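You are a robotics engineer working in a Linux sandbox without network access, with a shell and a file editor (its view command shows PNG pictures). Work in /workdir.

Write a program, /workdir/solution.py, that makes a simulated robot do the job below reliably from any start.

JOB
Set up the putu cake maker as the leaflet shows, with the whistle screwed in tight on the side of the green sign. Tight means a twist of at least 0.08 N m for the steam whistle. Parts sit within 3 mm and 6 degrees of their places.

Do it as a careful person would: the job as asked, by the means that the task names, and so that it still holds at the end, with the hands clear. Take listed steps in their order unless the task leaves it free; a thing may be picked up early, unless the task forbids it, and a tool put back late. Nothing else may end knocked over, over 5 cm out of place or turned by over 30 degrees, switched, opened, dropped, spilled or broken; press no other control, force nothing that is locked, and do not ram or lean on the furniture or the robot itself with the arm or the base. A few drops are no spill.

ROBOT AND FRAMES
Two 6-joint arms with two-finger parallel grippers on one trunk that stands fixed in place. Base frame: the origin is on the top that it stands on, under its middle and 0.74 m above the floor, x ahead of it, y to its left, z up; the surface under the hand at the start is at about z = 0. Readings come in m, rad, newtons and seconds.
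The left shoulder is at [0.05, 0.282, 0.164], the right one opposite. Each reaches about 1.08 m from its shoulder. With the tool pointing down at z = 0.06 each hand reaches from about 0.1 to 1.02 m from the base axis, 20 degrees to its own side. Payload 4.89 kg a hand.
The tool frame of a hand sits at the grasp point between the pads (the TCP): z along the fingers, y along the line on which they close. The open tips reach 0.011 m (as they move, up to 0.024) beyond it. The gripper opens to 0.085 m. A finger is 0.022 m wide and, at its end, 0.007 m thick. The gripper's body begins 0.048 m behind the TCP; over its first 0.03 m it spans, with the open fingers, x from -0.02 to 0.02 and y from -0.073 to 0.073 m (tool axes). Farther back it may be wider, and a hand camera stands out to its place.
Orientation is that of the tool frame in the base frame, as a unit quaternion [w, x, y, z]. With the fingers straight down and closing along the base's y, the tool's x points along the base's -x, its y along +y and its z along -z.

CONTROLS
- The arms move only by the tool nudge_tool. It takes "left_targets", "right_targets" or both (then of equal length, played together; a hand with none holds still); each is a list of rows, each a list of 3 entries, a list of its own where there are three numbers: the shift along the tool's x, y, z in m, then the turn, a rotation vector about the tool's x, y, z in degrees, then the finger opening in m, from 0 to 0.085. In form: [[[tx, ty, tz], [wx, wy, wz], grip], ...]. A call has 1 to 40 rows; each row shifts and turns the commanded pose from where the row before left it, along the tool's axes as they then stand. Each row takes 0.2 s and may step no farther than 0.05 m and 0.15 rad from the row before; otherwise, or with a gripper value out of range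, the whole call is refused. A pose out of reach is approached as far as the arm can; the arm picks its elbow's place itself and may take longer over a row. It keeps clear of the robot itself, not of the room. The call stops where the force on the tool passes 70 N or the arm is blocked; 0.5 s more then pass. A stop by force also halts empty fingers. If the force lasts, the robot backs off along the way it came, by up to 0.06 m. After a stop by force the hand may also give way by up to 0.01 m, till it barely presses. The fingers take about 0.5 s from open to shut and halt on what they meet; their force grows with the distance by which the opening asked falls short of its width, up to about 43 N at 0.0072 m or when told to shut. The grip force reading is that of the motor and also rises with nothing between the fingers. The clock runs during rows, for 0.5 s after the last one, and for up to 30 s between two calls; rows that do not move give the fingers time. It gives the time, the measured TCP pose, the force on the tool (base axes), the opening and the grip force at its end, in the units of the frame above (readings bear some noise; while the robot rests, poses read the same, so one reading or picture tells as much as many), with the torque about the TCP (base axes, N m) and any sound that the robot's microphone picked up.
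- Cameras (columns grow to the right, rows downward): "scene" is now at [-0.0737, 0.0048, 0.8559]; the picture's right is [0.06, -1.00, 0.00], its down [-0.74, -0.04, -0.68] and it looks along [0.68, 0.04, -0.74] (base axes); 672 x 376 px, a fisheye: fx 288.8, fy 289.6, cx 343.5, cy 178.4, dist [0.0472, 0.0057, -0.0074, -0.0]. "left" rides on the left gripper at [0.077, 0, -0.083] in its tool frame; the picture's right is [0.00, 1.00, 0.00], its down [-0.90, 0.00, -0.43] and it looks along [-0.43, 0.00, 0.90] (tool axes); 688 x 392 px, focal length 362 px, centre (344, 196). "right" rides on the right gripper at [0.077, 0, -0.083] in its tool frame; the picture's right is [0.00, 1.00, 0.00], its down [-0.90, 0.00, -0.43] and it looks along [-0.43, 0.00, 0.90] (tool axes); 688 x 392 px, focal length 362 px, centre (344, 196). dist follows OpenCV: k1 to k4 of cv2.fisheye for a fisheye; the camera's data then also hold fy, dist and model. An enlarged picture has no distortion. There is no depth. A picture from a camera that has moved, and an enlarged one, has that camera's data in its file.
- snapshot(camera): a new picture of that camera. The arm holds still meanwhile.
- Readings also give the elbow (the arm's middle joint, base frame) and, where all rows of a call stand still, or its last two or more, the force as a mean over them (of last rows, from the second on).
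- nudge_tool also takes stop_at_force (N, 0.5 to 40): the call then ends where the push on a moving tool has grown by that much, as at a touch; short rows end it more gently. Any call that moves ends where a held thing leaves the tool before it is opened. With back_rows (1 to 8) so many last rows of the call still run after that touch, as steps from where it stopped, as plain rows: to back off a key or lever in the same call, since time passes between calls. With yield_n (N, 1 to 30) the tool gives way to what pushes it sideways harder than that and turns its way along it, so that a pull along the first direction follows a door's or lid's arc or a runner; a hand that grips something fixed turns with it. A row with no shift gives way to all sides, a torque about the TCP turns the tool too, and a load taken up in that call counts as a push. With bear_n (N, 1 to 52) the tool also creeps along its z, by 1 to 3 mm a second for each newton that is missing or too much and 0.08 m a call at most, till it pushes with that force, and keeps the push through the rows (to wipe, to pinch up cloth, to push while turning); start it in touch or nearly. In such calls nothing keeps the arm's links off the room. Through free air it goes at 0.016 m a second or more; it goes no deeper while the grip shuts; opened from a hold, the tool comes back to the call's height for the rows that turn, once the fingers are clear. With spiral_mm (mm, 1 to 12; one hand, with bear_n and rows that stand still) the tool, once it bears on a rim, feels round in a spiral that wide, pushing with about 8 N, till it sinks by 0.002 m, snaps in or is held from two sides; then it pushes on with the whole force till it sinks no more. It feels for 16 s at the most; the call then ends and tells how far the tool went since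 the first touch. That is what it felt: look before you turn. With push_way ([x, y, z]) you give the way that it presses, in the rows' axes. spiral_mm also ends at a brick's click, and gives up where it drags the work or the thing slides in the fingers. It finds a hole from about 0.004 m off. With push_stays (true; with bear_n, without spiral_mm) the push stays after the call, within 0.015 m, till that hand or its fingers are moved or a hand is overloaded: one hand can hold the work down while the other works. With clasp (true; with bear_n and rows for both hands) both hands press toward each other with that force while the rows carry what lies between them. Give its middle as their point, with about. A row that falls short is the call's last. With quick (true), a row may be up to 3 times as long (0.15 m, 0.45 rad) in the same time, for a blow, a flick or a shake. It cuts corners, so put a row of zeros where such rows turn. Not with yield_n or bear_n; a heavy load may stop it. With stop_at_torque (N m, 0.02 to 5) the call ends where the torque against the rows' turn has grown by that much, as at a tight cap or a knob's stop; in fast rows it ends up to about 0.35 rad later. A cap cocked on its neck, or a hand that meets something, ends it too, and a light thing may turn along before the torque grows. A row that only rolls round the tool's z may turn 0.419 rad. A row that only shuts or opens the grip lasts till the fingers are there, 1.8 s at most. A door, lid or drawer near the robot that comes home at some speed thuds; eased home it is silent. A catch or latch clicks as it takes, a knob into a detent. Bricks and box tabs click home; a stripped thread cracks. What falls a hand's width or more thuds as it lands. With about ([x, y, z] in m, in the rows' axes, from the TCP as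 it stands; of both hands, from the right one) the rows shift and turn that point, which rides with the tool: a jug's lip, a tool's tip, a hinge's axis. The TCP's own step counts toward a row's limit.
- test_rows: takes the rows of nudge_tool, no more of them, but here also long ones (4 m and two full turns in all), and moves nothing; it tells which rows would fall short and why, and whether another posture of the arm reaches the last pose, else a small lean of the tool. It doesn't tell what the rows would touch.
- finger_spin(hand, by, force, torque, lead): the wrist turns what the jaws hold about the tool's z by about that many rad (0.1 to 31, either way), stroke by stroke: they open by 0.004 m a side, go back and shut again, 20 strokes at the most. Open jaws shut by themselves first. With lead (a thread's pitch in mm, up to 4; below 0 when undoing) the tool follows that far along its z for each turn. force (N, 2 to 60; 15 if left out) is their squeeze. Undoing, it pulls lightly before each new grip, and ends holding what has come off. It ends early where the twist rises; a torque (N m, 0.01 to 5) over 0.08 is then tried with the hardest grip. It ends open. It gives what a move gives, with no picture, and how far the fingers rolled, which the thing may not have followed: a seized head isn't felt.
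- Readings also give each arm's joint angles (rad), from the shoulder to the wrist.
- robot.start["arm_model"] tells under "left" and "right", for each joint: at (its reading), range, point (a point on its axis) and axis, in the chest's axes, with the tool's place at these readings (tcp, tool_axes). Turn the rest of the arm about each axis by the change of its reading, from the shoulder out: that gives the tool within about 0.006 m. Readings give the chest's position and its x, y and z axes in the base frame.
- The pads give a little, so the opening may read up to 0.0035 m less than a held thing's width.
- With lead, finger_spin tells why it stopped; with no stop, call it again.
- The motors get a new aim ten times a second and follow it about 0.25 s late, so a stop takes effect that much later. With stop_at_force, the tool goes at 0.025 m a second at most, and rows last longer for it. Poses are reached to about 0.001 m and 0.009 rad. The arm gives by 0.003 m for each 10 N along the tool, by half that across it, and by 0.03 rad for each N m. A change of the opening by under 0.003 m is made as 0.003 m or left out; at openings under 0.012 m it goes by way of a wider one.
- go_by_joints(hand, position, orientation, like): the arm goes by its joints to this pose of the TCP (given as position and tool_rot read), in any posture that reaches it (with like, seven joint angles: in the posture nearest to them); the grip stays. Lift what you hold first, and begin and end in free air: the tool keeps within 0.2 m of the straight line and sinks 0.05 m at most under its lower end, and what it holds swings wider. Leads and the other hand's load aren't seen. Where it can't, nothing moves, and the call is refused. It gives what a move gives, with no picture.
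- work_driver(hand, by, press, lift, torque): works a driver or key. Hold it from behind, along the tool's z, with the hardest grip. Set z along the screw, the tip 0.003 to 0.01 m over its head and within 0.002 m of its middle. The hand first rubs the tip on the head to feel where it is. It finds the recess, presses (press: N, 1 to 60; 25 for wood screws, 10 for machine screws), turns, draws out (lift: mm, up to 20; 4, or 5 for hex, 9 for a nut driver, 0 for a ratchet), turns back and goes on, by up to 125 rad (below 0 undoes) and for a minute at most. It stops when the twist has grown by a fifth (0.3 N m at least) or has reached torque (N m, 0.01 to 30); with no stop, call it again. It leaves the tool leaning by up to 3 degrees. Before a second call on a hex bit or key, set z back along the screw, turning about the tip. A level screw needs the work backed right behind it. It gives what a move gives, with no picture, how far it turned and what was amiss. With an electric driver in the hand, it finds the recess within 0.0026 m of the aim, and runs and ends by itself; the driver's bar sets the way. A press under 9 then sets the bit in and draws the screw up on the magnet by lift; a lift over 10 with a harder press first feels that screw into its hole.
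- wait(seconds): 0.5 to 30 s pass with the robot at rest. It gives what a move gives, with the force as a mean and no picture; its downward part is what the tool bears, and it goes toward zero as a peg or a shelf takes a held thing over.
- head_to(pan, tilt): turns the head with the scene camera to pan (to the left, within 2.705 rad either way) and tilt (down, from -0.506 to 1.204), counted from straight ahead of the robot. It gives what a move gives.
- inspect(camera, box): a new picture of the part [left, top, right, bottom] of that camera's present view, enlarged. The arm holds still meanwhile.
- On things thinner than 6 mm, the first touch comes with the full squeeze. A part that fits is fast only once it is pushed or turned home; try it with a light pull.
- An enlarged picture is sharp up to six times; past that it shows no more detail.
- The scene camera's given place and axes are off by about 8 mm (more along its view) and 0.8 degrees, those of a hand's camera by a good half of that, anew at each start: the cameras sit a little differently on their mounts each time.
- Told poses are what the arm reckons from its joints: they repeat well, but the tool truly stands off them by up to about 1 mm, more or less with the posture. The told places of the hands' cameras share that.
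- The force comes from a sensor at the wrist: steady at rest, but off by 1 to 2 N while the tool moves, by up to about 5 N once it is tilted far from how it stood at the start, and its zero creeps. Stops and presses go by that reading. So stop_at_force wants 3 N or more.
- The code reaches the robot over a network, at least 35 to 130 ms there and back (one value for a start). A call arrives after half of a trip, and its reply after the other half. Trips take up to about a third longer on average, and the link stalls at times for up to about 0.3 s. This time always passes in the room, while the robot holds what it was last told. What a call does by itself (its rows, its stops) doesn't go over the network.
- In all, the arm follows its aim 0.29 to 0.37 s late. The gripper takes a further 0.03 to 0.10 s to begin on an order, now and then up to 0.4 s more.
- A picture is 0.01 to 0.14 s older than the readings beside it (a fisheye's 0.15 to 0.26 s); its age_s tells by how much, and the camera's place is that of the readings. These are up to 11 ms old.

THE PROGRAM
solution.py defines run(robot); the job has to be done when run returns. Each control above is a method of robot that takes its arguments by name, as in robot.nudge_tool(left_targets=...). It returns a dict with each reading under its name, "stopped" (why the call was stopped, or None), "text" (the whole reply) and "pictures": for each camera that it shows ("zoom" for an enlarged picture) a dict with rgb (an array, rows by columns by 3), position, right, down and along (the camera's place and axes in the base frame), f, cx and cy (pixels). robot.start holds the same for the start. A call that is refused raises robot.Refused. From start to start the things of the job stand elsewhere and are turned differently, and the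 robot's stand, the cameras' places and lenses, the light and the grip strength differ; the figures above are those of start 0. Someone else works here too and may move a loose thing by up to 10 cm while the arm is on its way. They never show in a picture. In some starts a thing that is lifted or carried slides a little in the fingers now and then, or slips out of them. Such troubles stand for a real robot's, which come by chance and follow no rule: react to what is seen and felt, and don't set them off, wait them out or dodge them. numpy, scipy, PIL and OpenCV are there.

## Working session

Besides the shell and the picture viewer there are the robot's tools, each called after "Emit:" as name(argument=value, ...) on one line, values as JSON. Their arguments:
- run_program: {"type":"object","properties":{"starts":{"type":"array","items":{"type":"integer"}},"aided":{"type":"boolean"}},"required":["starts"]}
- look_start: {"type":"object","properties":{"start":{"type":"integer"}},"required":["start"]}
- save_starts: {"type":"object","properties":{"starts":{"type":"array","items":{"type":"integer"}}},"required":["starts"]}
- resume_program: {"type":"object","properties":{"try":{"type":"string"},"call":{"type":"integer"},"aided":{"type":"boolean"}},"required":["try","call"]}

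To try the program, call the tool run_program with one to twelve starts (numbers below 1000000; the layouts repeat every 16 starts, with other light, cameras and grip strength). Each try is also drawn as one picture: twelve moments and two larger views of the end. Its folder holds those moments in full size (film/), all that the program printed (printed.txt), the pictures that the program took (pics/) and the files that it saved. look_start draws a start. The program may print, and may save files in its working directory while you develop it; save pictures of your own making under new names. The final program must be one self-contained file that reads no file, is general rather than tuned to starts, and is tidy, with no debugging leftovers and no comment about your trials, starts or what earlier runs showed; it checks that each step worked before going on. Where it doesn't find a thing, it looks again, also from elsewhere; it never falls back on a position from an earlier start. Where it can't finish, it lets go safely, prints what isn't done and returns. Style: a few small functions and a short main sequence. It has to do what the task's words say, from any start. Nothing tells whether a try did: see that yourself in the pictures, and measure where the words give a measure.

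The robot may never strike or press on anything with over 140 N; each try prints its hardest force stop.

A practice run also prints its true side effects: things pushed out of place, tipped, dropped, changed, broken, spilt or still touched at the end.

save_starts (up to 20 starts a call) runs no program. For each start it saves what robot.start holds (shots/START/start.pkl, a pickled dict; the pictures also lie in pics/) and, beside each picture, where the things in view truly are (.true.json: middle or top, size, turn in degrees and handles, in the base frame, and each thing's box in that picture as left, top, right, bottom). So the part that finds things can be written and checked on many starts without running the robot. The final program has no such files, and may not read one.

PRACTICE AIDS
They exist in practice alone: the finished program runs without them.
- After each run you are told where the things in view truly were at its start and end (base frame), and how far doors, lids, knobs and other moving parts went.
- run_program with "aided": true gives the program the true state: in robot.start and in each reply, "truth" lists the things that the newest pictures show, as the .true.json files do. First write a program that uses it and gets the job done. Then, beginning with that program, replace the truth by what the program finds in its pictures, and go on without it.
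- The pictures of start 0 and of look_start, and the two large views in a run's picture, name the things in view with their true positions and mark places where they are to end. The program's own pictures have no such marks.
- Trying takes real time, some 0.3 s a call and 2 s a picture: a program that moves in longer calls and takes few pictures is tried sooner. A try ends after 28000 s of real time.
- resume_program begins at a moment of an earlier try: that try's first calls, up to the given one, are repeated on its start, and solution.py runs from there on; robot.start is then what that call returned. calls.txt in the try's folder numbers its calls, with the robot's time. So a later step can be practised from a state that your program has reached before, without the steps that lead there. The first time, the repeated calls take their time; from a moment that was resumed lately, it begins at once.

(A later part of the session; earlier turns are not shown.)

```bash
cd /workdir && cat src/a_geometry* src/b_shapes* src/c_view*
```

```text
"""Sets up the putu cake maker: lid, whistle, four nozzles, four strainers, four moulds.

Things are found by fitting the outlines of their known shapes to the hand cameras' pictures.
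Lengths are in m, except in the drawings of the shapes, which are in mm. Poses are 4 x 4 matrices.
"""
from contextlib import suppress
from copy import copy
from dataclasses import dataclass
from functools import cached_property, lru_cache, partial
from heapq import heapify, heappop, heappush
from itertools import chain, islice, product

import cv2
import numpy as np
from scipy.spatial import ConvexHull
from scipy.spatial.transform import Rotation

MM, DEG = 0.001, np.pi / 180
X, Y, Z = np.eye(3)
norm, inverse = np.linalg.norm, np.linalg.inv


class Trouble(Exception):
    """A step didn't work."""


class Defeat(Exception):
    """The job can't be finished."""


# ---------------------------------------------------------------- geometry

def unit(v):
    return np.asarray(v, float) / max(norm(v), 1e-12)


def pose(at=(0, 0, 0), turn=(0, 0, 0)):
    """The pose with this place and this rotation vector."""
    T = np.eye(4)
    T[:3, :3], T[:3, 3] = cv2.Rodrigues(np.array(turn, float))[0], at
    return T


def spins(count):
    """Equal turns about z, all the way round."""
    return np.array([pose(turn=2 * np.pi * k / count * Z) for k in range(count)])


def carried(T, points):
    return np.asarray(points) @ T[:3, :3].T + T[:3, 3]


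def shifted(T, by):
    return pose(by) @ T


def turned(T, turn, about):
    """T after a turn (a rotation vector in the base frame) about a point."""
    return pose(about, turn) @ pose(-np.asarray(about)) @ T


def turn_of(T):
    return Rotation.from_matrix(T[..., :3, :3]).as_rotvec()


def apart(A, B):
    """The distance and the angle between poses."""
    return norm(A[..., :3, 3] - B[..., :3, 3], axis=-1), norm(turn_of(inverse(A) @ B), axis=-1)


def angle(a, b):
    return np.arccos(np.clip(unit(a) @ unit(b), -1, 1))


def lean(a, b):
    """The shortest turn that takes direction a to direction b."""
    axis = np.cross(a, b)
    return (unit(axis) if norm(axis) > 1e-9 else X) * angle(a, b)


def level(bearing):
    return np.array([np.cos(bearing), np.sin(bearing), 0])


def heading(v):
    return np.arctan2(v[..., 1], v[..., 0])


def grid(*axes):
    return np.stack(np.meshgrid(*axes, indexing="ij"), -1).reshape(-1, len(axes)).astype(float)


def nearest_on_rays(eye, points, places):
    """For each ray from a point to the eye and each place: how far along it and how far off the place lies."""
    rays = (eye - points) / norm(eye - points, axis=1, keepdims=True)
    offsets = places - points[:, None]
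    along = np.clip((offsets * rays[:, None]).sum(-1), 0, norm(eye - points, axis=1, keepdims=True))
    return along, norm(offsets - along[..., None] * rays[:, None], axis=-1)


def by_cost(costs, surcharge):
    """Yields the index and the whole cost of each option, cheapest first.

    Surcharges are worked out only as far as needed."""
    queue = [(cost, k, False) for k, cost in enumerate(costs) if cost < np.inf]
    heapify(queue)
    while queue:
        cost, k, final = heappop(queue)
        if final:
            yield k, cost
        elif (more := surcharge(k)) < np.inf:
            heappush(queue, (cost + more, k, True))


# ---------------------------------------------------------------- shapes

def line(a, b, spacing):
    """An edge, drawn in mm: points on a straight line, and the stretch of the line that each stands for."""
    a, b = np.asarray(a, float), np.asarray(b, float)
    count = max(1, round(norm(b - a) / spacing))
    return (a + np.outer((np.arange(count) + 0.5) / count, b - a)) * MM, np.tile(b - a, (count, 1)) * MM / count


def ring(radius, z, x=0, y=0):
    """An edge, drawn in mm: points on a level circle, and the stretch of the circle that each stands for."""
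    out = np.array([level(a) for a in np.linspace(0, 2 * np.pi, int(10 + 1.8 * radius), endpoint=False)])
    return (radius * out + [x, y, z]) * MM, np.cross(Z, out) * 2 * np.pi * radius * MM / len(out)


def rings(*pairs):
    return [ring(radius, z) for radius, z in pairs]


def loop(corners, spacing):
    return [line(a, b, spacing) for a, b in zip(corners, np.roll(corners, 1, 0))]


def rectangle(xs, ys, z, spacing):
    return loop(grid(xs, ys, [z])[[0, 1, 3, 2]], spacing)


class Block:
    """A convex solid, given by its corners (mm)."""

    def __init__(self, corners, spacing=12):
        corners = np.array(corners, float)
        self.planes = np.unique(ConvexHull(corners * MM).equations.round(7), axis=0)
        points = MM * grid(*[np.linspace(a, b, int((b - a) / spacing) + 2)
                             for a, b in zip(corners.min(0), corners.max(0))])
        self.skin = np.r_[corners * MM, points[np.abs(self.distance(points)) < 0.15 * spacing * MM]]

    def heights(self, points):
        return points @ self.planes[:, :3].T + self.planes[:, 3]

    def distance(self, points):
        return self.heights(points).max(-1)

    def hides(self, eye, points):
        near, far = self.heights(eye) + 0.3 * MM, self.heights(points) + 0.3 * MM
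        crossing = near / np.where(near == far, 1e-9, near - far)
        enters = np.where(near > 0, np.where(far < 0, crossing, 1), 0).max(1)
        return enters < np.where((near <= 0) & (far > 0), crossing, 1).min(1)

    def flanks(self, eye):
        return []


class Box(Block):
    """A block with square corners, given by its ranges in x, y and z (mm)."""

    def __init__(self, xs, ys, zs, spacing=12):
        super().__init__(grid(xs, ys, zs), spacing)

    def distance(self, points):
        heights = self.heights(points)
        return norm(np.maximum(heights, 0), axis=-1) + np.minimum(heights.max(-1), 0)


class Turned:
    """A round solid, given by the (radius, height) corners of its section (mm)."""
    CELL, PAD = 0.25, 8

    def __init__(self, *section):
        section = np.array(section, float)
        self.walls = list(zip(section, np.roll(section, -1, 0)))
        self.skin = np.concatenate([ring(r, z)[0][::2] for r, z in section])
        self.middle = (section[:, 1].min() + section[:, 1].max()) / 2 * MM * Z
        self.radius = norm(self.skin - self.middle, axis=1).max()
        self.origin = np.array([0, section[:, 1].min() - self.PAD])
        cells = np.round((section - self.origin) / self.CELL).astype(np.int32)
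        solid = np.zeros(cells.max(0)[::-1] + int(self.PAD / self.CELL), np.uint8)
        cv2.fillPoly(solid, [cells], 1)
        outside, inside = (cv2.distanceTransform(m, cv2.DIST_L2, 0) for m in (1 - solid, solid))
        self.table = outside - np.maximum(inside - 1, 0)

    def distance(self, points):
        flat = np.stack([np.hypot(points[..., 0], points[..., 1]), points[..., 2]], -1)
        cell = (flat / MM - self.origin) / self.CELL
        near = np.clip(np.round(cell), 0, np.array(self.table.shape[::-1]) - 1).astype(int)
        beyond = np.maximum(norm(cell - near, axis=-1) - 1, 0)
        return (self.table[near[..., 1], near[..., 0]] + beyond) * self.CELL * MM

    def hides(self, eye, points):
        along, off = nearest_on_rays(eye, points, self.middle[None])
        hidden = off[:, 0] < self.radius
        starts, along = points[hidden], along[hidden]
        first = np.maximum(along - self.radius, 0.8 * MM)
        steps = first + (along + self.radius - first) * np.linspace(0, 1, 24) ** 1.5
        rays = (eye - starts) / norm(eye - starts, axis=1, keepdims=True)
        hidden[hidden] = self.distance(starts[:, None] + steps[..., None] * rays[:, None]).min(1) < -0.1 * MM
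        return hidden

    def flanks(self, eye):
        """The straight lines along which the walls turn away from the eye."""
        lines = []
        for (r0, z0), (r1, z1) in self.walls:
            if z1 - z0 > 4 and r0 > 0:
                cosine = (r0 + (r1 - r0) * (eye[2] / MM - z0) / (z1 - z0)) / max(norm(eye[:2]) / MM, 1e-6)
                for side in (-1, 1) if abs(cosine) < 1 else ():
                    out = level(heading(eye) + side * np.arccos(cosine))
                    lines.append(line(r0 * out + z0 * Z, r1 * out + z1 * Z, 2))
        return lines


class Rods:
    """Rods with round ends, each given by two points and a radius (m), as chains of balls."""

    def __init__(self, *rods):
        chains = [np.linspace([*a, r], [*b, r], int(1.5 * norm(np.subtract(a, b)) / r) + 2) for a, b, r in rods]
        self.centres, self.radii = np.concatenate(chains)[:, :3], np.concatenate(chains)[:, 3]

    @property
    def skin(self):
        return np.concatenate([self.centres + np.outer(self.radii, way) for way in (X, Y, Z, -X, -Y, -Z)])

    def distance(self, points):
        return (norm(points[..., None, :] - self.centres, axis=-1) - self.radii).min(-1)

    def hides(self, eye, points):
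        return (nearest_on_rays(eye, points, self.centres)[1] < self.radii).any(1)


class Moved:
    """A solid, shifted (m)."""

    def __init__(self, solid, by):
        self.solid, self.by, self.skin = solid, by, solid.skin + by

    def distance(self, points):
        return self.solid.distance(points - self.by)

    def hides(self, eye, points):
        return self.solid.hides(eye - self.by, points - self.by)

    def flanks(self, eye):
        return [(points + self.by, along) for points, along in self.solid.flanks(eye - self.by)]


# Tints are ranges of the logarithm of red over blue.
BLUE, GREY, BAMBOO, BRASS, MIXED = (-4, -0.25), (-0.25, 0.28), (0.2, 0.95), (0.55, 4), (-4, 4)


class Shape:
    """Solids, the edges on them that show in a picture, and their tint."""

    def __init__(self, name, solids, edges=(), tint=GREY):
        self.name, self.solids, self.edges, self.tint = name, solids, list(edges), tint
        self.skin = np.concatenate([solid.skin for solid in solids])
        self.middle = (self.skin.min(0) + self.skin.max(0)) / 2
        self.radius = norm(self.skin - self.middle, axis=1).max()
        self.core = self.middle + 0.85 * (np.random.default_rng(0).choice(self.skin, 40) - self.middle)


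@dataclass(eq=False)
class Thing:
    """A shape at a pose. The score tells how well it fitted the pictures."""
    shape: Shape
    pose: np.ndarray
    score: float = 0.0

    @property
    def middle(self):
        return carried(self.pose, self.shape.middle)

    @property
    def axis(self):
        return self.pose[:3, 2]

    @property
    def skin(self):
        return carried(self.pose, self.shape.skin)

    def local(self, points):
        return (points - self.pose[:3, 3]) @ self.pose[:3, :3]

    def distance(self, points):
        local = self.local(points)
        return np.min([solid.distance(local) for solid in self.shape.solids], 0)

    def hides(self, eye, points):
        hidden = nearest_on_rays(eye, points, self.middle[None])[1][:, 0] < self.shape.radius + MM
        if hidden.any():
            eye, points = self.local(eye), self.local(points[hidden])
            hidden[hidden] = np.any([solid.hides(eye, points) for solid in self.shape.solids], 0)
        return hidden

    def outline(self, eye):
        """Points on the edges that face the eye, and their stretches."""
        edges = self.shape.edges + [f for solid in self.shape.solids for f in solid.flanks(self.local(eye))]
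        points, along = (np.concatenate(column) for column in zip(*edges))
        points, along = carried(self.pose, points), along @ self.pose[:3, :3].T
        seen = ~self.hides(eye, points)
        return points[seen], along[seen]


def lathed(name, tint, section, edges):
    return Shape(name, [Turned(*section)], rings(*edges), tint)


# The lid's origin is the middle of its top face and the boiler's the middle of its rim.
# The whistle's hole and the green sign are on their side of -y. The other origins lie at the foot.
HOLES, WHISTLE_HOLE, KNOB = (-106, -44, 44, 106), -40, 4
LID = Shape("lid", [Box((-137, 137), (-57, 57), (-3, 0)), Box((-131, 131), (-51, 51), (-13, -3)),
                    Moved(Turned((0, 0), (11, 0), (11, 19), (8, 22), (0, 22)), KNOB * MM * Y)],
            rectangle((-137, 137), (-57, 57), 0, 7) + [ring(8, 0, x) for x in HOLES]
            + [ring(5, 0, 0, WHISTLE_HOLE), ring(11, 0, 0, KNOB), ring(11, 19, 0, KNOB)])
BOILER = Shape("boiler", [solid for s in (-1, 1) for solid in (
    Box((-135, 135), (52 * s, 55 * s), (-75, 0)), Box((132 * s, 135 * s), (-55, 55), (-75, 0)),
    Box((135 * s, 153 * s), (-25, 25), (-26, -14)))] + [Box((-135, 135), (-55, 55), (-75, -72), 30)],
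    rectangle((-135, 135), (-55, 55), 0, 10) + rectangle((-132, 132), (-52, 52), 0, 10)
    + rectangle((-135, 135), (-55, 55), -72, 14) + [line((x, y, -70), (x, y, -4), 10)
                                                    for x, y in grid((-135, 135), (-55, 55))])
NOZZLE = lathed("nozzle", GREY,
                [(0, 0), (5.5, 0), (7.5, 2), (7.5, 14), (14, 14), (14, 17), (22.5, 28.5), (22.5, 39),
                 (21.5, 39), (19.5, 37), (19.5, 28), (0, 28)],
                [(5.5, 0), (7.5, 2), (14, 14), (22.5, 28.5), (22.5, 39), (19.5, 37), (19.5, 28), (5, 28)])
STRAINER = lathed("strainer", BRASS, [(0, 0), (18.5, 0), (18.5, 2), (13.5, 2), (13.5, 20), (11.5, 22), (0, 22)],
                  [(12, 0), (18.5, 0), (18.5, 2), (13.5, 2), (13.5, 20), (11.5, 22)])
MOULD = lathed("mould", BAMBOO, [(14, 0), (18.4, 0), (19, 0.6), (19, 59.4), (18.4, 60), (14, 60)],
               [(14, 0), (19, 0.6), (19, 59.4), (14, 60)])
WHISTLE = lathed("whistle", BRASS,
                 [(0, 0), (4.5, 0), (4.5, 9), (8, 9), (8, 39), (8.5, 39), (9.5, 40), (9.5, 54), (8.5, 55),
                  (8, 55), (8, 57), (6, 59), (0, 59)],
                 [(4.5, 0), (8, 9), (9.5, 40), (9.5, 54), (8, 57), (6, 59), (4, 59)])
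PLATE = Box((-430, 430), (-170, 170), (0, 12), 40)
BOARD = Shape("board", [PLATE, Box((-221, -189), (-131, 131), (0, 28)), Box((294, 326), (-56, -24), (0, 28))],
              rectangle((-430, 430), (-170, 170), 12, 30) + rectangle((-221, -189), (-131, 131), 28, 12)
              + rectangle((294, 326), (-56, -24), 28, 8) + [ring(8.5, 28, -205, y) for y in (-114, -38, 38, 114)], BLUE)
LEAFLET = Shape("leaflet", [Block([(x, y, z) for x in (-210, 210) for y, z in ((-97, 0), (68, 266), (97, 0))], 40)],
                loop(np.array([(-210, -97, 0), (210, -97, 0), (210, 68, 266), (-210, 68, 266)]), 14))
TABLE = Thing(Shape("table", [Box((-100, 740), (-760, 620), (-100, 0), 400)]), pose())
MAST = Thing(Shape("mast", [Rods((0 * Z, 0.9 * Z, 0.04)), Box((-50, 85), (-35, 35), (0, 110), 30)]), pose())
PARTS = WHISTLE, NOZZLE, STRAINER, MOULD
RESTS = {LID: (0,), WHISTLE: (0, 87), NOZZLE: (0, 61), STRAINER: (0, 75), MOULD: (0, 90)}
TILTS = {WHISTLE: (0, 87), NOZZLE: (0, 22, 42, 61, 180), STRAINER: (0, 35, 75, 180), MOULD: (0, 90)}


def assembled(seats):
    """The shape of the closed boiler with parts in these seats, in the lid's frame."""
    solids, edges = LID.solids + [Moved(solid, -3 * MM * Z) for solid in BOILER.solids], list(LID.edges)
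    for seat in seats:
< truncated lines 362-367 >
    """How far the finger tips reach beyond the TCP."""
    return np.sqrt((57.5 * MM) ** 2 - (opening / 2 - 5.5 * MM) ** 2) - 33 * MM


def on_fingers(opening, *drawings):
    """Each drawing on both fingers. It is drawn with y outward from the pad's face and z from its tip."""
    return [np.add(points, [0, opening / 2 / MM, tip(opening) / MM]) * [1, s, 1] for points in drawings for s in (-1, 1)]


def pads(opening):
    corners = [(s * x, y, z) for s in (-1, 1) for y in (0, 6.7) for x, z in ((8, 0), (11, -3), (11, -37.4))]
    edges = [[(10.9, y, -36), (10.9, y, -6)] for y in (0, 1.55, 6.65)] + [
        [(-10.9, 0, -36), (-10.9, 0, -6)], [(10, 2, -2), (10, 6, -2)], [(10.9, 0.5, -37.4), (10.9, 6, -37.4)],
        [(-7, 0, -0.1), (7, 0, -0.1)], [(-9, 0, -37.4), (9, 0, -37.4)], [(-2, 1.55, -37.4), (9, 1.55, -37.4)]]
    return Shape("pads", [Block(c, 5) for c in on_fingers(opening, corners)],
                 [line(a, b, 1) for a, b in on_fingers(opening, *edges)])


@lru_cache(maxsize=None)
def hand(opening):
    """The gripper and its camera, in the tool frame."""
    back = [(x, y, z) for x in (-8, 8) for y, z in ((6, -7), (11, -7), (15, -13), (18, -40), (6, -40))]
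    links = [(x, y, z) for x in (-20, 20) for y, z in ((1, -39), (17, -37), (32, -47), (32, -60), (1, -60))]
    return Shape("hand", pads(opening).solids + [Block(c, 8) for c in on_fingers(opening, back, links)]
                 + [Box((-20, 20), (-70, 70), (-100, -48)), Box((-38, 38), (-38, 38), (-150, -78), 20),
                    Box((38, 104), (-28, 28), (-130, -72), 15)])


# ---------------------------------------------------------------- pictures

def sample(image, pixels):
    """The image's values between its pixels; zero outside of it."""
    at = np.ascontiguousarray(pixels, np.float32).reshape(len(pixels), -1, 2)
    return cv2.remap(image, at, None, cv2.INTER_LINEAR).reshape(pixels.shape[:-1] + image.shape[2:])


def edginess(slopes, across):
    """How steeply the colours change in this direction, and how much that is like an edge (0 to 1)."""
    (xx, xy, yy), (nx, ny) = np.moveaxis(slopes, -1, 0), np.moveaxis(across, -1, 0)
    steep, faint = np.maximum(xx * nx * nx + 2 * xy * nx * ny + yy * ny * ny, 0), 3.0
    return np.sqrt(steep), np.maximum(4 * steep - 3 * (xx + yy), 0) / (xx + yy + faint ** 2)


class View:
    """A picture, the pose of the camera that took it, and the things that may stand in its way."""
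    BEARINGS = np.arange(12) * np.pi / 12

    def __init__(self, rgb, camera, f, centre, covers=(), known=()):
        self.rgb, self.camera, self.f, self.centre = rgb, camera, f, np.array(centre)
        self.eye, self.size, self.covers, self.known = camera[:3, 3], np.array(rgb.shape[1::-1]), list(covers), known
        smooth = cv2.GaussianBlur(rgb.astype(np.float32), (0, 0), 0.7)
        dx, dy = (cv2.Sobel(smooth, -1, *order, scale=1 / 8) for order in ((1, 0), (0, 1)))
        self.warmth = np.log((smooth[..., 0] + 8) / (smooth[..., 2] + 8))
        self.glare = smooth[..., 0] > 248
        self.slopes = np.dstack([(dx * dx).mean(2), (dx * dy).mean(2), (dy * dy).mean(2)])
        for thing in known:
            points, along = thing.outline(self.eye)
            ends = np.stack([self.pixels(points + s * along) for s in (-0.5, 0.5)], 1)[self.shows(points)]
            cv2.polylines(self.slopes, np.int32(ends.round()), False, 0, int(2 + 3 * MM * self.scale(thing.middle)))

    def among(self, things):
        view = copy(self)
        view.covers = self.covers + list(things)
        return view

    def besides(self, things):
        """The view without the edges that these things account for."""
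        return View(self.rgb, self.camera, self.f, self.centre, self.covers + things, things)

    def reduced(self, factor):
        factor = min(factor, 1)
        rgb = cv2.resize(self.rgb, None, fx=factor, fy=factor, interpolation=cv2.INTER_AREA)
        return View(rgb, self.camera, self.f * factor, (self.centre + 0.5) * factor - 0.5, self.covers, self.known)

    def pixels(self, points):
        local = (points - self.eye) @ self.camera[:3, :3]
        return self.centre + self.f * local[..., :2] / np.maximum(local[..., 2:], 1e-3)

    def on_level(self, pixels, height):
        """The points at this height that these pixels show."""
        rays = np.insert((pixels - self.centre) / self.f, 2, 1, -1) @ self.camera[:3, :3].T
        return self.eye + rays * (height - self.eye[2]) / np.minimum(rays[..., 2:], -1e-3)

    def scale(self, point):
        """Pixels per m at this point."""
        return self.f / max((point - self.eye) @ self.camera[:3, 2], 0.05)

    def shows(self, points, but=None):
        at = self.pixels(points)
        shown = ((at > 2) & (at < self.size - 3)).all(1)
        nearer = points + 3 * MM * (self.eye - points) / norm(self.eye - points, axis=1, keepdims=True)
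        for cover in self.covers:
            if cover.shape is not but:
                shown[shown] = ~cover.hides(self.eye, nearer[shown])
        return shown

    def colours(self, points):
        return sample(self.rgb, self.pixels(points)).astype(float)

    def across(self, points, along):
        """The direction across each edge, in the picture."""
        step = self.pixels(points + 0.1 * along) - self.pixels(points)
        return step[:, ::-1] * [-1, 1] / np.maximum(norm(step, axis=1, keepdims=True), 1e-9)

    def outline(self, thing):
        """The points of the thing's outline that show, the directions across it, and how nearly that is enough."""
        points, along = thing.outline(self.eye)
        shown, lengths = self.shows(points), norm(along, axis=1)
        enough = min(lengths[shown].sum() / np.clip(0.4 * lengths.sum(), 0.01, 0.22), 1)
        return points[shown], self.across(points[shown], along[shown]), enough

    def nearest_edges(self, points, across, reach):
        """For each point, how many pixels off the picture's edge lies, and how clear that edge is."""
        steps = np.linspace(-1, 1, 2 * int(min(1.5 * reach + 2, 24)) + 1) * (1.5 * reach + 2)
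        at = self.pixels(points)[:, None] + steps[:, None] * across[:, None]
        steep, clear = edginess(sample(self.slopes, at), across[:, None])
        before, here, after = steep[:, :-2], steep[:, 1:-1], steep[:, 2:]
        clear = clear[:, 1:-1] * ((here > before) & (here >= after))
        off = steps[1:-1] + (steps[1] - steps[0]) * np.clip(
            (after - before) / np.maximum(4 * here - 2 * before - 2 * after, 1e-9), -0.5, 0.5)
        best = np.arange(len(points)), (clear * np.sqrt(here) * np.exp(-(off / reach) ** 2)).argmax(1)
        return off[best], clear[best]

    @cached_property
    def edge_maps(self):
        """For each of the bearings, where edges lie across it."""
        return np.float32([edginess(self.slopes, np.float32(level(a)[:2]))[1] for a in self.BEARINGS])

    @cached_property
    def wide_edge_maps(self):
        wide = np.array([cv2.GaussianBlur(cv2.dilate(m, np.ones((2, 2))), (3, 3), 0) for m in self.edge_maps])
        wide[:, [0, -1]] = wide[:, :, [0, -1]] = 0
        return wide

    def tinted(self, tint):
        """Where the picture has this tint, or is too bright to tell."""
        return np.float32((self.warmth > tint[0]) & (self.warmth < tint[1]) | self.glare)

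    def cells(self, points, shifts):
        """The row and the column in which each point lies after each shift."""
        x, y, z = (np.float32(shifts @ axis)[:, None] + np.float32((points - self.eye) @ axis)
                   for axis in self.camera[:3, :3].T)
        z = np.float32(self.f) / np.maximum(z, 0.01)
        u, v = (np.clip(a * z + np.float32(c + 1), 0, int(n) - 1).astype(np.int32)
                for a, c, n in zip((x, y), self.centre, self.size))
        return v, u

    def matches(self, thing, shifts):
        """Roughly how well the thing's outline and tint fit, for each of these shifts."""
        points, along = thing.outline(self.eye)
        points, along = (a[np.linspace(0, len(a) - 1, 80).astype(int)] for a in (points, along))
        maps = np.round(heading(self.across(points, along)) / self.BEARINGS[1]).astype(int) % len(self.BEARINGS)
        tinted = self.tinted(thing.shape.tint)[self.cells(carried(thing.pose, thing.shape.core[:16]), shifts)]
        return self.wide_edge_maps[(maps, *self.cells(points, shifts))].mean(1) * np.minimum(tinted.mean(1) / 0.6, 1)

    def ground(self, pixels):
        """The points just above the board, or the lid, that these pixels show."""
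        points = self.on_level(pixels, 13 * MM)
        for lid in [thing for thing in self.known if LID.solids[0] in thing.shape.solids]:
            above = self.on_level(pixels, lid.pose[2, 3] + MM)
            points = np.where(LID.solids[0].distance(lid.local(above))[:, None] < 10 * MM, above, points)
        return points

    def strange_places(self):
        """Places on the table where strong edges run all ways, as around a small part. The clearest comes first."""
        columns, lines = (np.arange(1, n, 3) for n in self.size)
        ground = self.ground(grid(columns, lines))
        plain = self.shows(ground, but=BOARD) & (TABLE.distance(ground * [1, 1, 0]) < MM)
        plain = cv2.resize(np.uint8(plain).reshape(len(columns), -1).T, self.size, interpolation=cv2.INTER_NEAREST)
        strong = np.minimum((self.slopes[..., 0] + self.slopes[..., 2]) / 12 ** 2, 1) * cv2.erode(plain, np.ones((7, 7)))
        blur = 12 * MM * self.scale(self.on_level(self.centre, 0))
        near = np.array([cv2.GaussianBlur(m * strong, (0, 0), blur) for m in self.edge_maps])
        mixed = np.sqrt(near * np.roll(near, len(near) // 2, 0)).mean(0)
        peaks = np.argwhere((mixed == cv2.dilate(mixed, np.ones((int(4 * blur),) * 2))) & (mixed > 0.022))
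        return self.ground(np.float64(peaks[np.argsort(-mixed[tuple(peaks.T)]), ::-1]))


def rated(views, thing):
    """The thing, scored by the share of its outline that lies on edges, in the direction where that is least.

    It scores less if little of it is in view, or if it has the wrong tint."""
    found, whole, tinted, most = np.zeros(1), 5, [np.zeros(1)], 0
    for view in views:
        points, across, enough = view.outline(thing)
        core = carried(thing.pose, thing.shape.core)
        if len(points) > 7:
            width = max(1.0, 0.3 * MM * view.scale(thing.middle))
            off, clear = view.nearest_edges(points, across, width)
            weights = np.cos(heading(across)[:, None] - View.BEARINGS) ** 2
            found, whole = found + clear * np.exp(-(off / width) ** 2 / 2) @ weights, whole + weights.sum(0)
            most = max(most, enough)
            tinted.append(sample(view.tinted(thing.shape.tint), view.pixels(core))[view.shows(core)])
    score = np.min(found / whole) * most * min(1, np.concatenate(tinted).mean() / 0.45)
    return Thing(thing.shape, thing.pose, score)


def refine(views, thing, reach, shift, turn, rounds=8):
    """The thing, moved till its outline lies on the pictures' edges.

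    Edges are taken from as far as reach at first. The pose is expected to be off by about shift and turn."""
    moved, stiffness = np.zeros(6), 1 / np.square(np.r_[shift * np.ones(3), turn * np.ones(3)])
    for k in range(rounds):
        A, b = np.diag(stiffness), -moved * stiffness
        for view in views:
            points, across, _ = view.outline(thing)
            if len(points) > 7:
                first = max(reach * view.scale(thing.middle), 1.2)
                width = first * (1.2 / first) ** min(1, k / (rounds - 3))
                off, clear = view.nearest_edges(points, across, width)
                slope = np.stack([((view.pixels(points + 1e-5 * e) - view.pixels(points)) * across).sum(1)
                                  for e in (X, Y, Z)], 1) / 1e-5
                J = np.c_[slope, np.cross(points - thing.middle, slope)]
                weight = clear / (1 + (1.5 * off / width) ** 2) ** 2 / width ** 2
                A, b = A + J.T * weight @ J, b + J.T @ (weight * off)
        step = np.linalg.solve(A, b)
        thing, moved = Thing(thing.shape, shifted(turned(thing.pose, step[3:], thing.middle), step[:3])), moved + step
    return rated(views, thing)


def best(things):
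    return max(things, key=lambda thing: thing.score)


def search(views, guesses, shifts, step, shift, turn, tries):
    """The best fit that comes of trying each guess at each of the shifts, which lie a step apart."""
    coarse = [view.reduced(2 / step / view.scale(guesses[0].middle)) for view in views]
    scores = np.array([sum(view.matches(guess, shifts) for view in coarse) for guess in guesses])
    fits, least = [], 0.6 * scores.max()
    while len(fits) < tries and (not fits or scores.max() > least):
        k, at = np.unravel_index(scores.argmax(), scores.shape)
        scores[k, norm(shifts - shifts[at], axis=1) < 2.5 * step] = 0
        guess = Thing(guesses[k].shape, shifted(guesses[k].pose, shifts[at]))
        fits.append(refine(views, guess, 1.2 * step, shift, turn, 10))
    return best(fits)


def track(view, guesses, shifts, step, shift, turn):
    """The best fit of a thing that is most likely still as first guessed."""
    return best([refine([view], guesses[0], step, shift, turn), search([view], guesses, shifts, step, shift, turn, 2)])


def around(reach, step):
    """Level shifts, as far as this."""
    steps = np.arange(-reach, reach + step / 2, step)
    shifts = grid(steps, steps, [0])
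    return shifts[norm(shifts, axis=1) < reach + step / 2]


def polish(view, part):
    """The best fit that comes of jogging the part's pose and refining it again."""
    for _ in range(3):
        jogs = [turned(part.pose, s * 9 * DEG * part.pose[:3, k], part.middle) for k in (0, 1) for s in (-1, 1)]
        jogs += [shifted(part.pose, s * 0.02 * (view.eye - part.middle)) for s in (-1, 1)]
        better = best(refine([view], Thing(part.shape, jog), 2.5 * MM, 5 * MM, 0.2) for jog in jogs)
        if better.score < part.score + 0.02:
            break
        part = better
    return part


def identify(view, place, shapes=PARTS, reach=0.04):
    """The small part that best fits the picture near this place on the ground, however it stands or lies."""
    fits, ray = [], (view.eye - place) / (view.eye - place)[2]
    for shape in shapes:
        turns = [spin @ pose(turn=tilt * DEG * Y) for tilt in TILTS[shape]
                 for spin in spins(1 if tilt % 180 == 0 else 16 if tilt < 80 else 40)]
        guesses = [Thing(shape, turn @ pose(-shape.middle)) for turn in turns]
        guesses = [Thing(shape, shifted(g.pose, place - g.skin[:, 2].min() * ray)) for g in guesses]
        upright, other = (search([view], some, around(reach, 2 * MM), 2 * MM, 5 * MM, 0.2, tries)
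                          for some, tries in ((guesses[:1], 2), (guesses[1:], 3)))
        fits.append(other if other.score > upright.score + 0.05 else upright)
    return polish(view, best(fits))
```

```bash
cd /workdir && tail -n 18 src/b_shapes.py; echo ------; head -n 6 src/c_view.py; echo -----; cat src/d_arm.py src/e_bench.py
```

```text
def pads(opening):
    corners = [(s * x, y, z) for s in (-1, 1) for y in (0, 6.7) for x, z in ((8, 0), (11, -3), (11, -37.4))]
    edges = [[(10.9, y, -36), (10.9, y, -6)] for y in (0, 1.55, 6.65)] + [
        [(-10.9, 0, -36), (-10.9, 0, -6)], [(10, 2, -2), (10, 6, -2)], [(10.9, 0.5, -37.4), (10.9, 6, -37.4)],
        [(-7, 0, -0.1), (7, 0, -0.1)], [(-9, 0, -37.4), (9, 0, -37.4)], [(-2, 1.55, -37.4), (9, 1.55, -37.4)]]
    return Shape("pads", [Block(c, 5) for c in on_fingers(opening, corners)],
                 [line(a, b, 1) for a, b in on_fingers(opening, *edges)])


@lru_cache(maxsize=None)
def hand(opening):
    """The gripper and its camera, in the tool frame."""
    back = [(x, y, z) for x in (-8, 8) for y, z in ((6, -7), (11, -7), (15, -13), (18, -40), (6, -40))]
    links = [(x, y, z) for x in (-20, 20) for y, z in ((1, -39), (17, -37), (32, -47), (32, -60), (1, -60))]
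    return Shape("hand", pads(opening).solids + [Block(c, 8) for c in on_fingers(opening, back, links)]
                 + [Box((-20, 20), (-70, 70), (-100, -48)), Box((-38, 38), (-38, 38), (-150, -78), 20),
                    Box((38, 104), (-28, 28), (-130, -72), 15)])
------


# ---------------------------------------------------------------- pictures

def sample(image, pixels):
    """The image's values between its pixels; zero outside of it."""
-----


# ---------------------------------------------------------------- arms

DOWN, OPEN, SHOULDER = pose(turn=np.pi * Y), 0.085, 0.138


class Arm:
    """One arm: its readings, its links, its moves and its camera."""

    def __init__(self, robot, side):
        self.robot, self.side, self.sign = robot, side, 1 if side == "left" else -1
        self.base = np.add(robot.start["arm_model"][side]["point"][0], robot.start["chest position"])
        self.home = pose((0.36, 0.286 * self.sign, 0.58), 15 * DEG * Y) @ DOWN
        self.opening, self.load, self.grip = OPEN, None, 0
        self.read(robot.start)
        told = robot.start["pictures"][side]
        camera = pose(told["position"], turn_of(np.c_[told["right"], told["down"], told["along"]]))
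        self.mount = inverse(self.tool) @ camera

    def read(self, reply):
        w, *xyz = reply[f"{self.side}_tool_rot"]
        self.tool = pose(reply[f"{self.side}_position"], Rotation.from_quat([*xyz, w]).as_rotvec())
        self.width, self.force = reply[f"{self.side}_grip_width"], np.array(reply[f"{self.side}_ft_force"])
        return reply["stopped"]

    @property
    def held(self):
        return Thing(self.load.shape, self.tool @ self.load.pose)

    def posture(self, tool):
        """The links and the wrist's roll for this pose of the tool; no links if it is out of reach."""
        along = tool[:3, 2]
        wrist = tool[:3, 3] - 0.242 * along
        out = (wrist - self.base)[:2]
        left = level(heading(out) + self.sign * np.arcsin(0.134 / max(norm(out), 0.134)) + np.pi / 2)
        inward, link = -self.sign * left, unit(np.cross(along, left))
        bend = wrist - 0.1 * link
        span = bend - 0.134 * inward - self.base
        roll = np.arctan2(tool[:3, 1] @ link, -tool[:3, 0] @ link)
        if norm(out) < 0.17 or not 0.2 < norm(span) < 0.805:
            return None, roll
        first = (0.425 ** 2 - 0.392 ** 2 + span @ span) / (2 * norm(span))
        elbow = self.base + first * unit(span) + np.sqrt(0.425 ** 2 - first ** 2) * unit(np.cross(span, left))
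        shoulder = self.base + SHOULDER * inward
        return Rods((self.base - 0.1 * Z, self.base, 0.07), (self.base, shoulder, 0.06),
                    (shoulder, elbow + SHOULDER * inward, 0.08), (elbow + SHOULDER * inward, elbow, 0.07),
                    (elbow, self.base + span, 0.055), (self.base + span, bend, 0.053), (bend, wrist, 0.053),
                    (wrist, wrist + 0.08 * along, 0.05)), roll

    def burden(self, tool, opening, load=None):
        """The hand and its load, with the tool at this pose."""
        return [Thing(hand(round(opening, 3)), tool)] + ([Thing(load.shape, tool @ load.pose)] if load else [])

    def body(self, tool, margin=0):
        """The hand, its load and the links, with the tool at this pose."""
        things, links = self.burden(tool, self.width, self.load), self.posture(tool)[0]
        if links:
            links.radii += margin
            things.append(Thing(Shape("arm", [links]), pose()))
        return things

    def strain(self, tool):
        """How far the tool is out of the range where the arm works with ease."""
        wrist = tool[..., :2, 3] - 0.242 * tool[..., :2, 2]
        return 3 * np.maximum(np.abs(norm(wrist - self.base[:2], axis=-1) - 0.42) - 0.08, 0)

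    def stance(self, tool):
        """The tool's place, lean and yaw, with the yaw counted the way round that the wrist can go."""
        tilt, bearing = lean(-Z, tool[:3, 2]), heading(tool[:3, 3] - 0.242 * tool[:3, 2] - self.base)
        yaw, guess = heading(-(pose(turn=-tilt) @ tool)[:3, 0]), bearing - self.posture(tool)[1]
        return np.r_[tool[:3, 3], tilt, guess + (yaw - guess + np.pi) % (2 * np.pi) - np.pi]

    def glide(self, *poses, step=0.04):
        """Poses at short steps along straight lines, from just after the first of these to the last."""
        stances, path = [self.stance(T) for T in poses], []
        for a, b in zip(stances, stances[1:]):
            change = b - a
            count = int(max(norm(change[:3]) / step, (norm(change[3:6]) + abs(change[6])) / 0.13)) + 1
            path += [pose(s[:3], s[3:6]) @ pose(turn=s[6] * Z) @ DOWN for s in np.linspace(a, b, count + 1)[1:]]
        return path

    def rows(self, path):
        steps = [inverse(a) @ b for a, b in zip([self.tool] + path, path)]
        return [[step[:3, 3].tolist(), (turn_of(step) / DEG).tolist(), float(self.opening)] for step in steps]

    def reaches(self, path):
        sparse = path[::-1][::len(path) // 40 + 1][::-1]
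        try:
            reply = self.robot.test_rows(**{f"{self.side}_targets": self.rows(sparse)})
        except self.robot.Refused:
            return False
        return "every row is in reach" in reply["text"]

    def nudge(self, rows, **options):
        return self.read(self.robot.nudge_tool(**{f"{self.side}_targets": rows}, **options))

    def follow(self, path):
        """Runs along the path and comes to rest."""
        rows = self.rows(path + path[-1:])
        for first in range(0, len(rows), 40):
            if stopped := self.nudge(rows[first:first + 40]):
                raise Trouble(f"the {self.side} arm was stopped: {stopped}")

    def move(self, goal, step=0.04):
        self.follow(self.glide(self.tool, goal, step=step))

    def feel(self, goal, step, force):
        """Moves to the goal, but stops at a touch. Returns why it stopped, if it did."""
        return self.nudge(self.rows(self.glide(self.tool, goal, step=step)), stop_at_force=force)

    def wiggle(self, way):
        """Presses lightly this way and feels round till the load sinks."""
        self.nudge(self.rows([self.tool]), bear_n=8, spiral_mm=3, push_way=(way @ self.tool[:3, :3]).tolist())

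    def spin(self):
        """Gives what is between the fingers one turn inward. Returns whether it has come tight."""
        reply = self.robot.finger_spin(hand=self.side, by=2 * np.pi, force=20, torque=0.13, lead=1.5)
        return "torque asked for" in (self.read(reply) or "")

    def set_fingers(self, opening):
        self.opening = min(max(opening, 0), OPEN)
        self.nudge([[[0, 0, 0], [0, 0, 0], float(self.opening)]] * 2)

    def picture(self, about=None, size=None):
        """What the camera sees: all of it, or enlarged to show this much around a point."""
        camera = self.tool @ self.mount
        if about is None:
            taken = self.robot.snapshot(camera=self.side)["pictures"][self.side]
        else:
            x, y, z = carried(inverse(camera), about)
            frame = np.array([688, 392])
            half = frame / 2 * np.clip(362 * size / z / frame[1], 1 / 6, 1)
            middle = np.clip(frame / 2 + 362 * np.array([x, y]) / z, half, frame - half)
            corners = np.r_[middle - half, middle + half].round().astype(int).tolist()
            taken = self.robot.inspect(camera=self.side, box=corners)["pictures"]["zoom"]
        whole, *rest = self.body(self.tool)
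        covers = [Thing(Shape("fingers", whole.shape.solids[:6]), self.tool)] + rest
        return View(taken["rgb"], camera, taken["f"], (taken["cx"] - 0.5, taken["cy"] - 0.5), covers)

    def calibrate(self):
        """Finds where the camera truly sits on its mount, from how it sees the finger pads."""
        self.set_fingers(0.045)
        view = self.picture(carried(self.tool, 12 * MM * Z), 0.075)
        view.covers = []
        across = np.arange(-14, 14, 0.8)
        shifts = grid(across, across, np.arange(-24, 24, 2)) * MM @ view.camera[:3, :3].T
        seen = search([view], [Thing(pads(self.width), self.tool)], shifts, 0.8 * MM, 12 * MM, 0.01, 6)
        self.set_fingers(OPEN)
        if seen.score < 0.6:
            raise Trouble(f"the {self.side} finger pads don't show clearly")
        self.mount = inverse(seen.pose) @ view.camera


# ---------------------------------------------------------------- moving among things

def between(a, b, wide=0.04):
    """The gap between two things, as long as it isn't wide."""
    gaps = [wide]
    if norm(a.middle - b.middle) < a.shape.radius + b.shape.radius + wide:
        for skin, other in (a.skin, b), (b.skin, a):
            near = skin[norm(skin - other.middle, axis=1) < other.shape.radius + wide]
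            gaps.append(other.distance(near).min(initial=wide))
    return min(gaps)


def clearance(arm, obstacles, opening, load, tool):
    """How far the arm stays clear with its tool at this pose; below zero where it can't be."""
    links, roll = arm.posture(tool)
    if links is None or abs(roll) > 2.95:
        return -1
    burden, obstacles = arm.burden(tool, opening, load), obstacles + [MAST]
    gap = 20 * (min((t.distance(links.centres) - links.radii).min() for t in obstacles + burden[1:]) - 6 * MM)
    return gap if gap < 0 else min(gap, *(between(a, b) for a in burden for b in obstacles + [TABLE]))


class Bench:
    """The things on the table, as last seen, and the two arms among them."""
    ATTITUDES = np.array([pose(turn=tilt * DEG * way[:3, 0]) @ spin @ DOWN for tilt in (0, 25, 50)
                          for way in spins(8 if tilt else 1) for spin in spins(8)])

    def __init__(self, robot):
        self.arms = [Arm(robot, "left"), Arm(robot, "right")]
        self.things, self.maker, self.filled, self.troubles = [], None, [], (Trouble, robot.Refused)
        self.mishaps, self.dice, self.dead_ends = 0, np.random.default_rng(0), []

    def varied(self, costs):
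        """The costs, jumbled after mishaps so that the next try goes another way."""
        return costs + 0.4 * self.mishaps * self.dice.random(len(costs))

    def doubt(self, arm, tool):
        """A cost for how often the arm has found no way to a posture like this."""
        wrists = [carried(goal, -0.24 * Z) for other, goal in self.dead_ends if other is arm]
        count = sum(norm((carried(tool, -0.28 * Z) - wrist)[:2]) < 0.05 for wrist in wrists)
        return 3 * count if count < 2 else np.inf

    def all(self, *shapes):
        return [thing for thing in self.things if thing.shape in shapes]

    def set_filled(self, seats):
        """Takes note of which seats on the lid hold their parts."""
        self.filled, self.maker.shape = seats, assembled(seats)

    def holder(self):
        return next((arm for arm in self.arms if arm.load), None)

    def other(self, arm):
        return self.arms[arm is self.arms[0]]

    def without(self, thing):
        return [other for other in self.things if other is not thing]

    def on_board(self, but):
        """The other things, with only the stands of the board."""
        stands = Shape("stands", BOARD.solids[1:])
        return [Thing(stands, thing.pose) if thing.shape is BOARD else thing for thing in self.without(but)]

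    def obstacles(self, arm, but=None):
        """What the arm has to keep clear of once the other arm is at home."""
        other = self.other(arm)
        return self.without(but) + other.body(other.home, 0.02)

    def routes(self, arm, goal):
        """Ways to the goal, in legs: up, across and down."""
        low = [min(t.skin[:, 2].min() for t in arm.burden(T, arm.opening, arm.load)) for T in (arm.tool, goal)]
        direct = [0] if norm((goal - arm.tool)[:2, 3]) < 0.03 else []
        for hub, height in product((None, 0.3, 0.45), direct + [0.11, 0.15, 0.2, 0.25, 0.31]):
            first, last = (shifted(T, max(height - z, 0) * Z) for T, z in zip((arm.tool, goal), low))
            via = [shifted(DOWN, [hub, (first[1, 3] + last[1, 3]) / 2, max(first[2, 3], last[2, 3])])] if hub else []
            yield [(arm.tool, first), (first, *via, last), (last, goal)]

    def travel(self, arm, goal):
        """Takes the arm to the goal by the first route that is clear. The other arm makes way."""
        other = self.other(arm)
        if goal is not arm.home:
            self.park(other)
        gap = partial(clearance, arm, self.things + other.body(other.tool), max(arm.width, arm.opening), arm.load)
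        ends = [(end, max(min(gap(end), 15 * MM) - 3 * MM, least))
                for end, least in ((arm.tool, -2), (goal, -2 if goal is arm.home else MM))]

        def clear(tool):
            """Near its ends, the route may come as close to things as they do."""
            return gap(tool) > min(20 * MM, *(need + 0.15 * norm((tool - end)[:2, 3]) for end, need in ends))

        for route in self.routes(arm, goal):
            legs = [arm.glide(*leg) for leg in route]
            path = [T for leg in legs for T in leg + leg[-1:] * (len(leg) > 1)]
            if all(map(clear, path)) and arm.reaches(path):
                return arm.follow(path)
        self.dead_ends.append((arm, goal))
        raise Trouble(f"the {arm.side} arm has no clear way")

    def reaches(self, arm, goal):
        """Whether the robot lets the arm go straight on to the goal."""
        reached = arm.reaches(arm.glide(arm.tool, goal))
        self.dead_ends += [] if reached else [(arm, goal)]
        return reached

    def park(self, arm):
        if apart(arm.tool, arm.home)[0] > 0.02:
            self.travel(arm, arm.home)

    def face(self, point, distance, side=Z):
        """Brings a camera to look at the point from about that side. Returns its arm."""
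        options, costs = list(product(self.arms, self.ATTITUDES)), []
        obstacles = {arm: self.obstacles(arm) for arm in self.arms}
        for k, (arm, attitude) in enumerate(options):
            camera = attitude @ arm.mount
            tool = shifted(attitude, point - carried(camera, distance * Z))
            options[k] = arm, tool
            costs.append(3 * angle(-camera[:3, 2], side) + 0.4 * apart(tool, DOWN)[1] + arm.strain(tool) + bool(arm.load))

        def surcharge(k):
            arm, tool = options[k]
            if clearance(arm, obstacles[arm], OPEN, arm.load, tool) < 0.03:
                return np.inf
            covers = [t for t in obstacles[arm] + arm.body(tool)[1:] + [MAST] if t.distance(point) > 15 * MM]
            eye, near = (tool @ arm.mount)[:3, 3], point + 0.04 * around(1, 1) + 0.04 * unit(side)
            return 6 * np.any([thing.hides(eye, near) for thing in covers], 0).mean()

        for k, _ in islice(by_cost(self.varied(np.array(costs)), surcharge), 6):
            with suppress(Trouble):
                self.travel(*options[k])
                return options[k][0]
        raise Trouble("no camera gets a view")

    def picture(self, arm, about=None, size=None):
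        other = self.other(arm)
        return arm.picture(about, size).among(other.body(other.tool))
```

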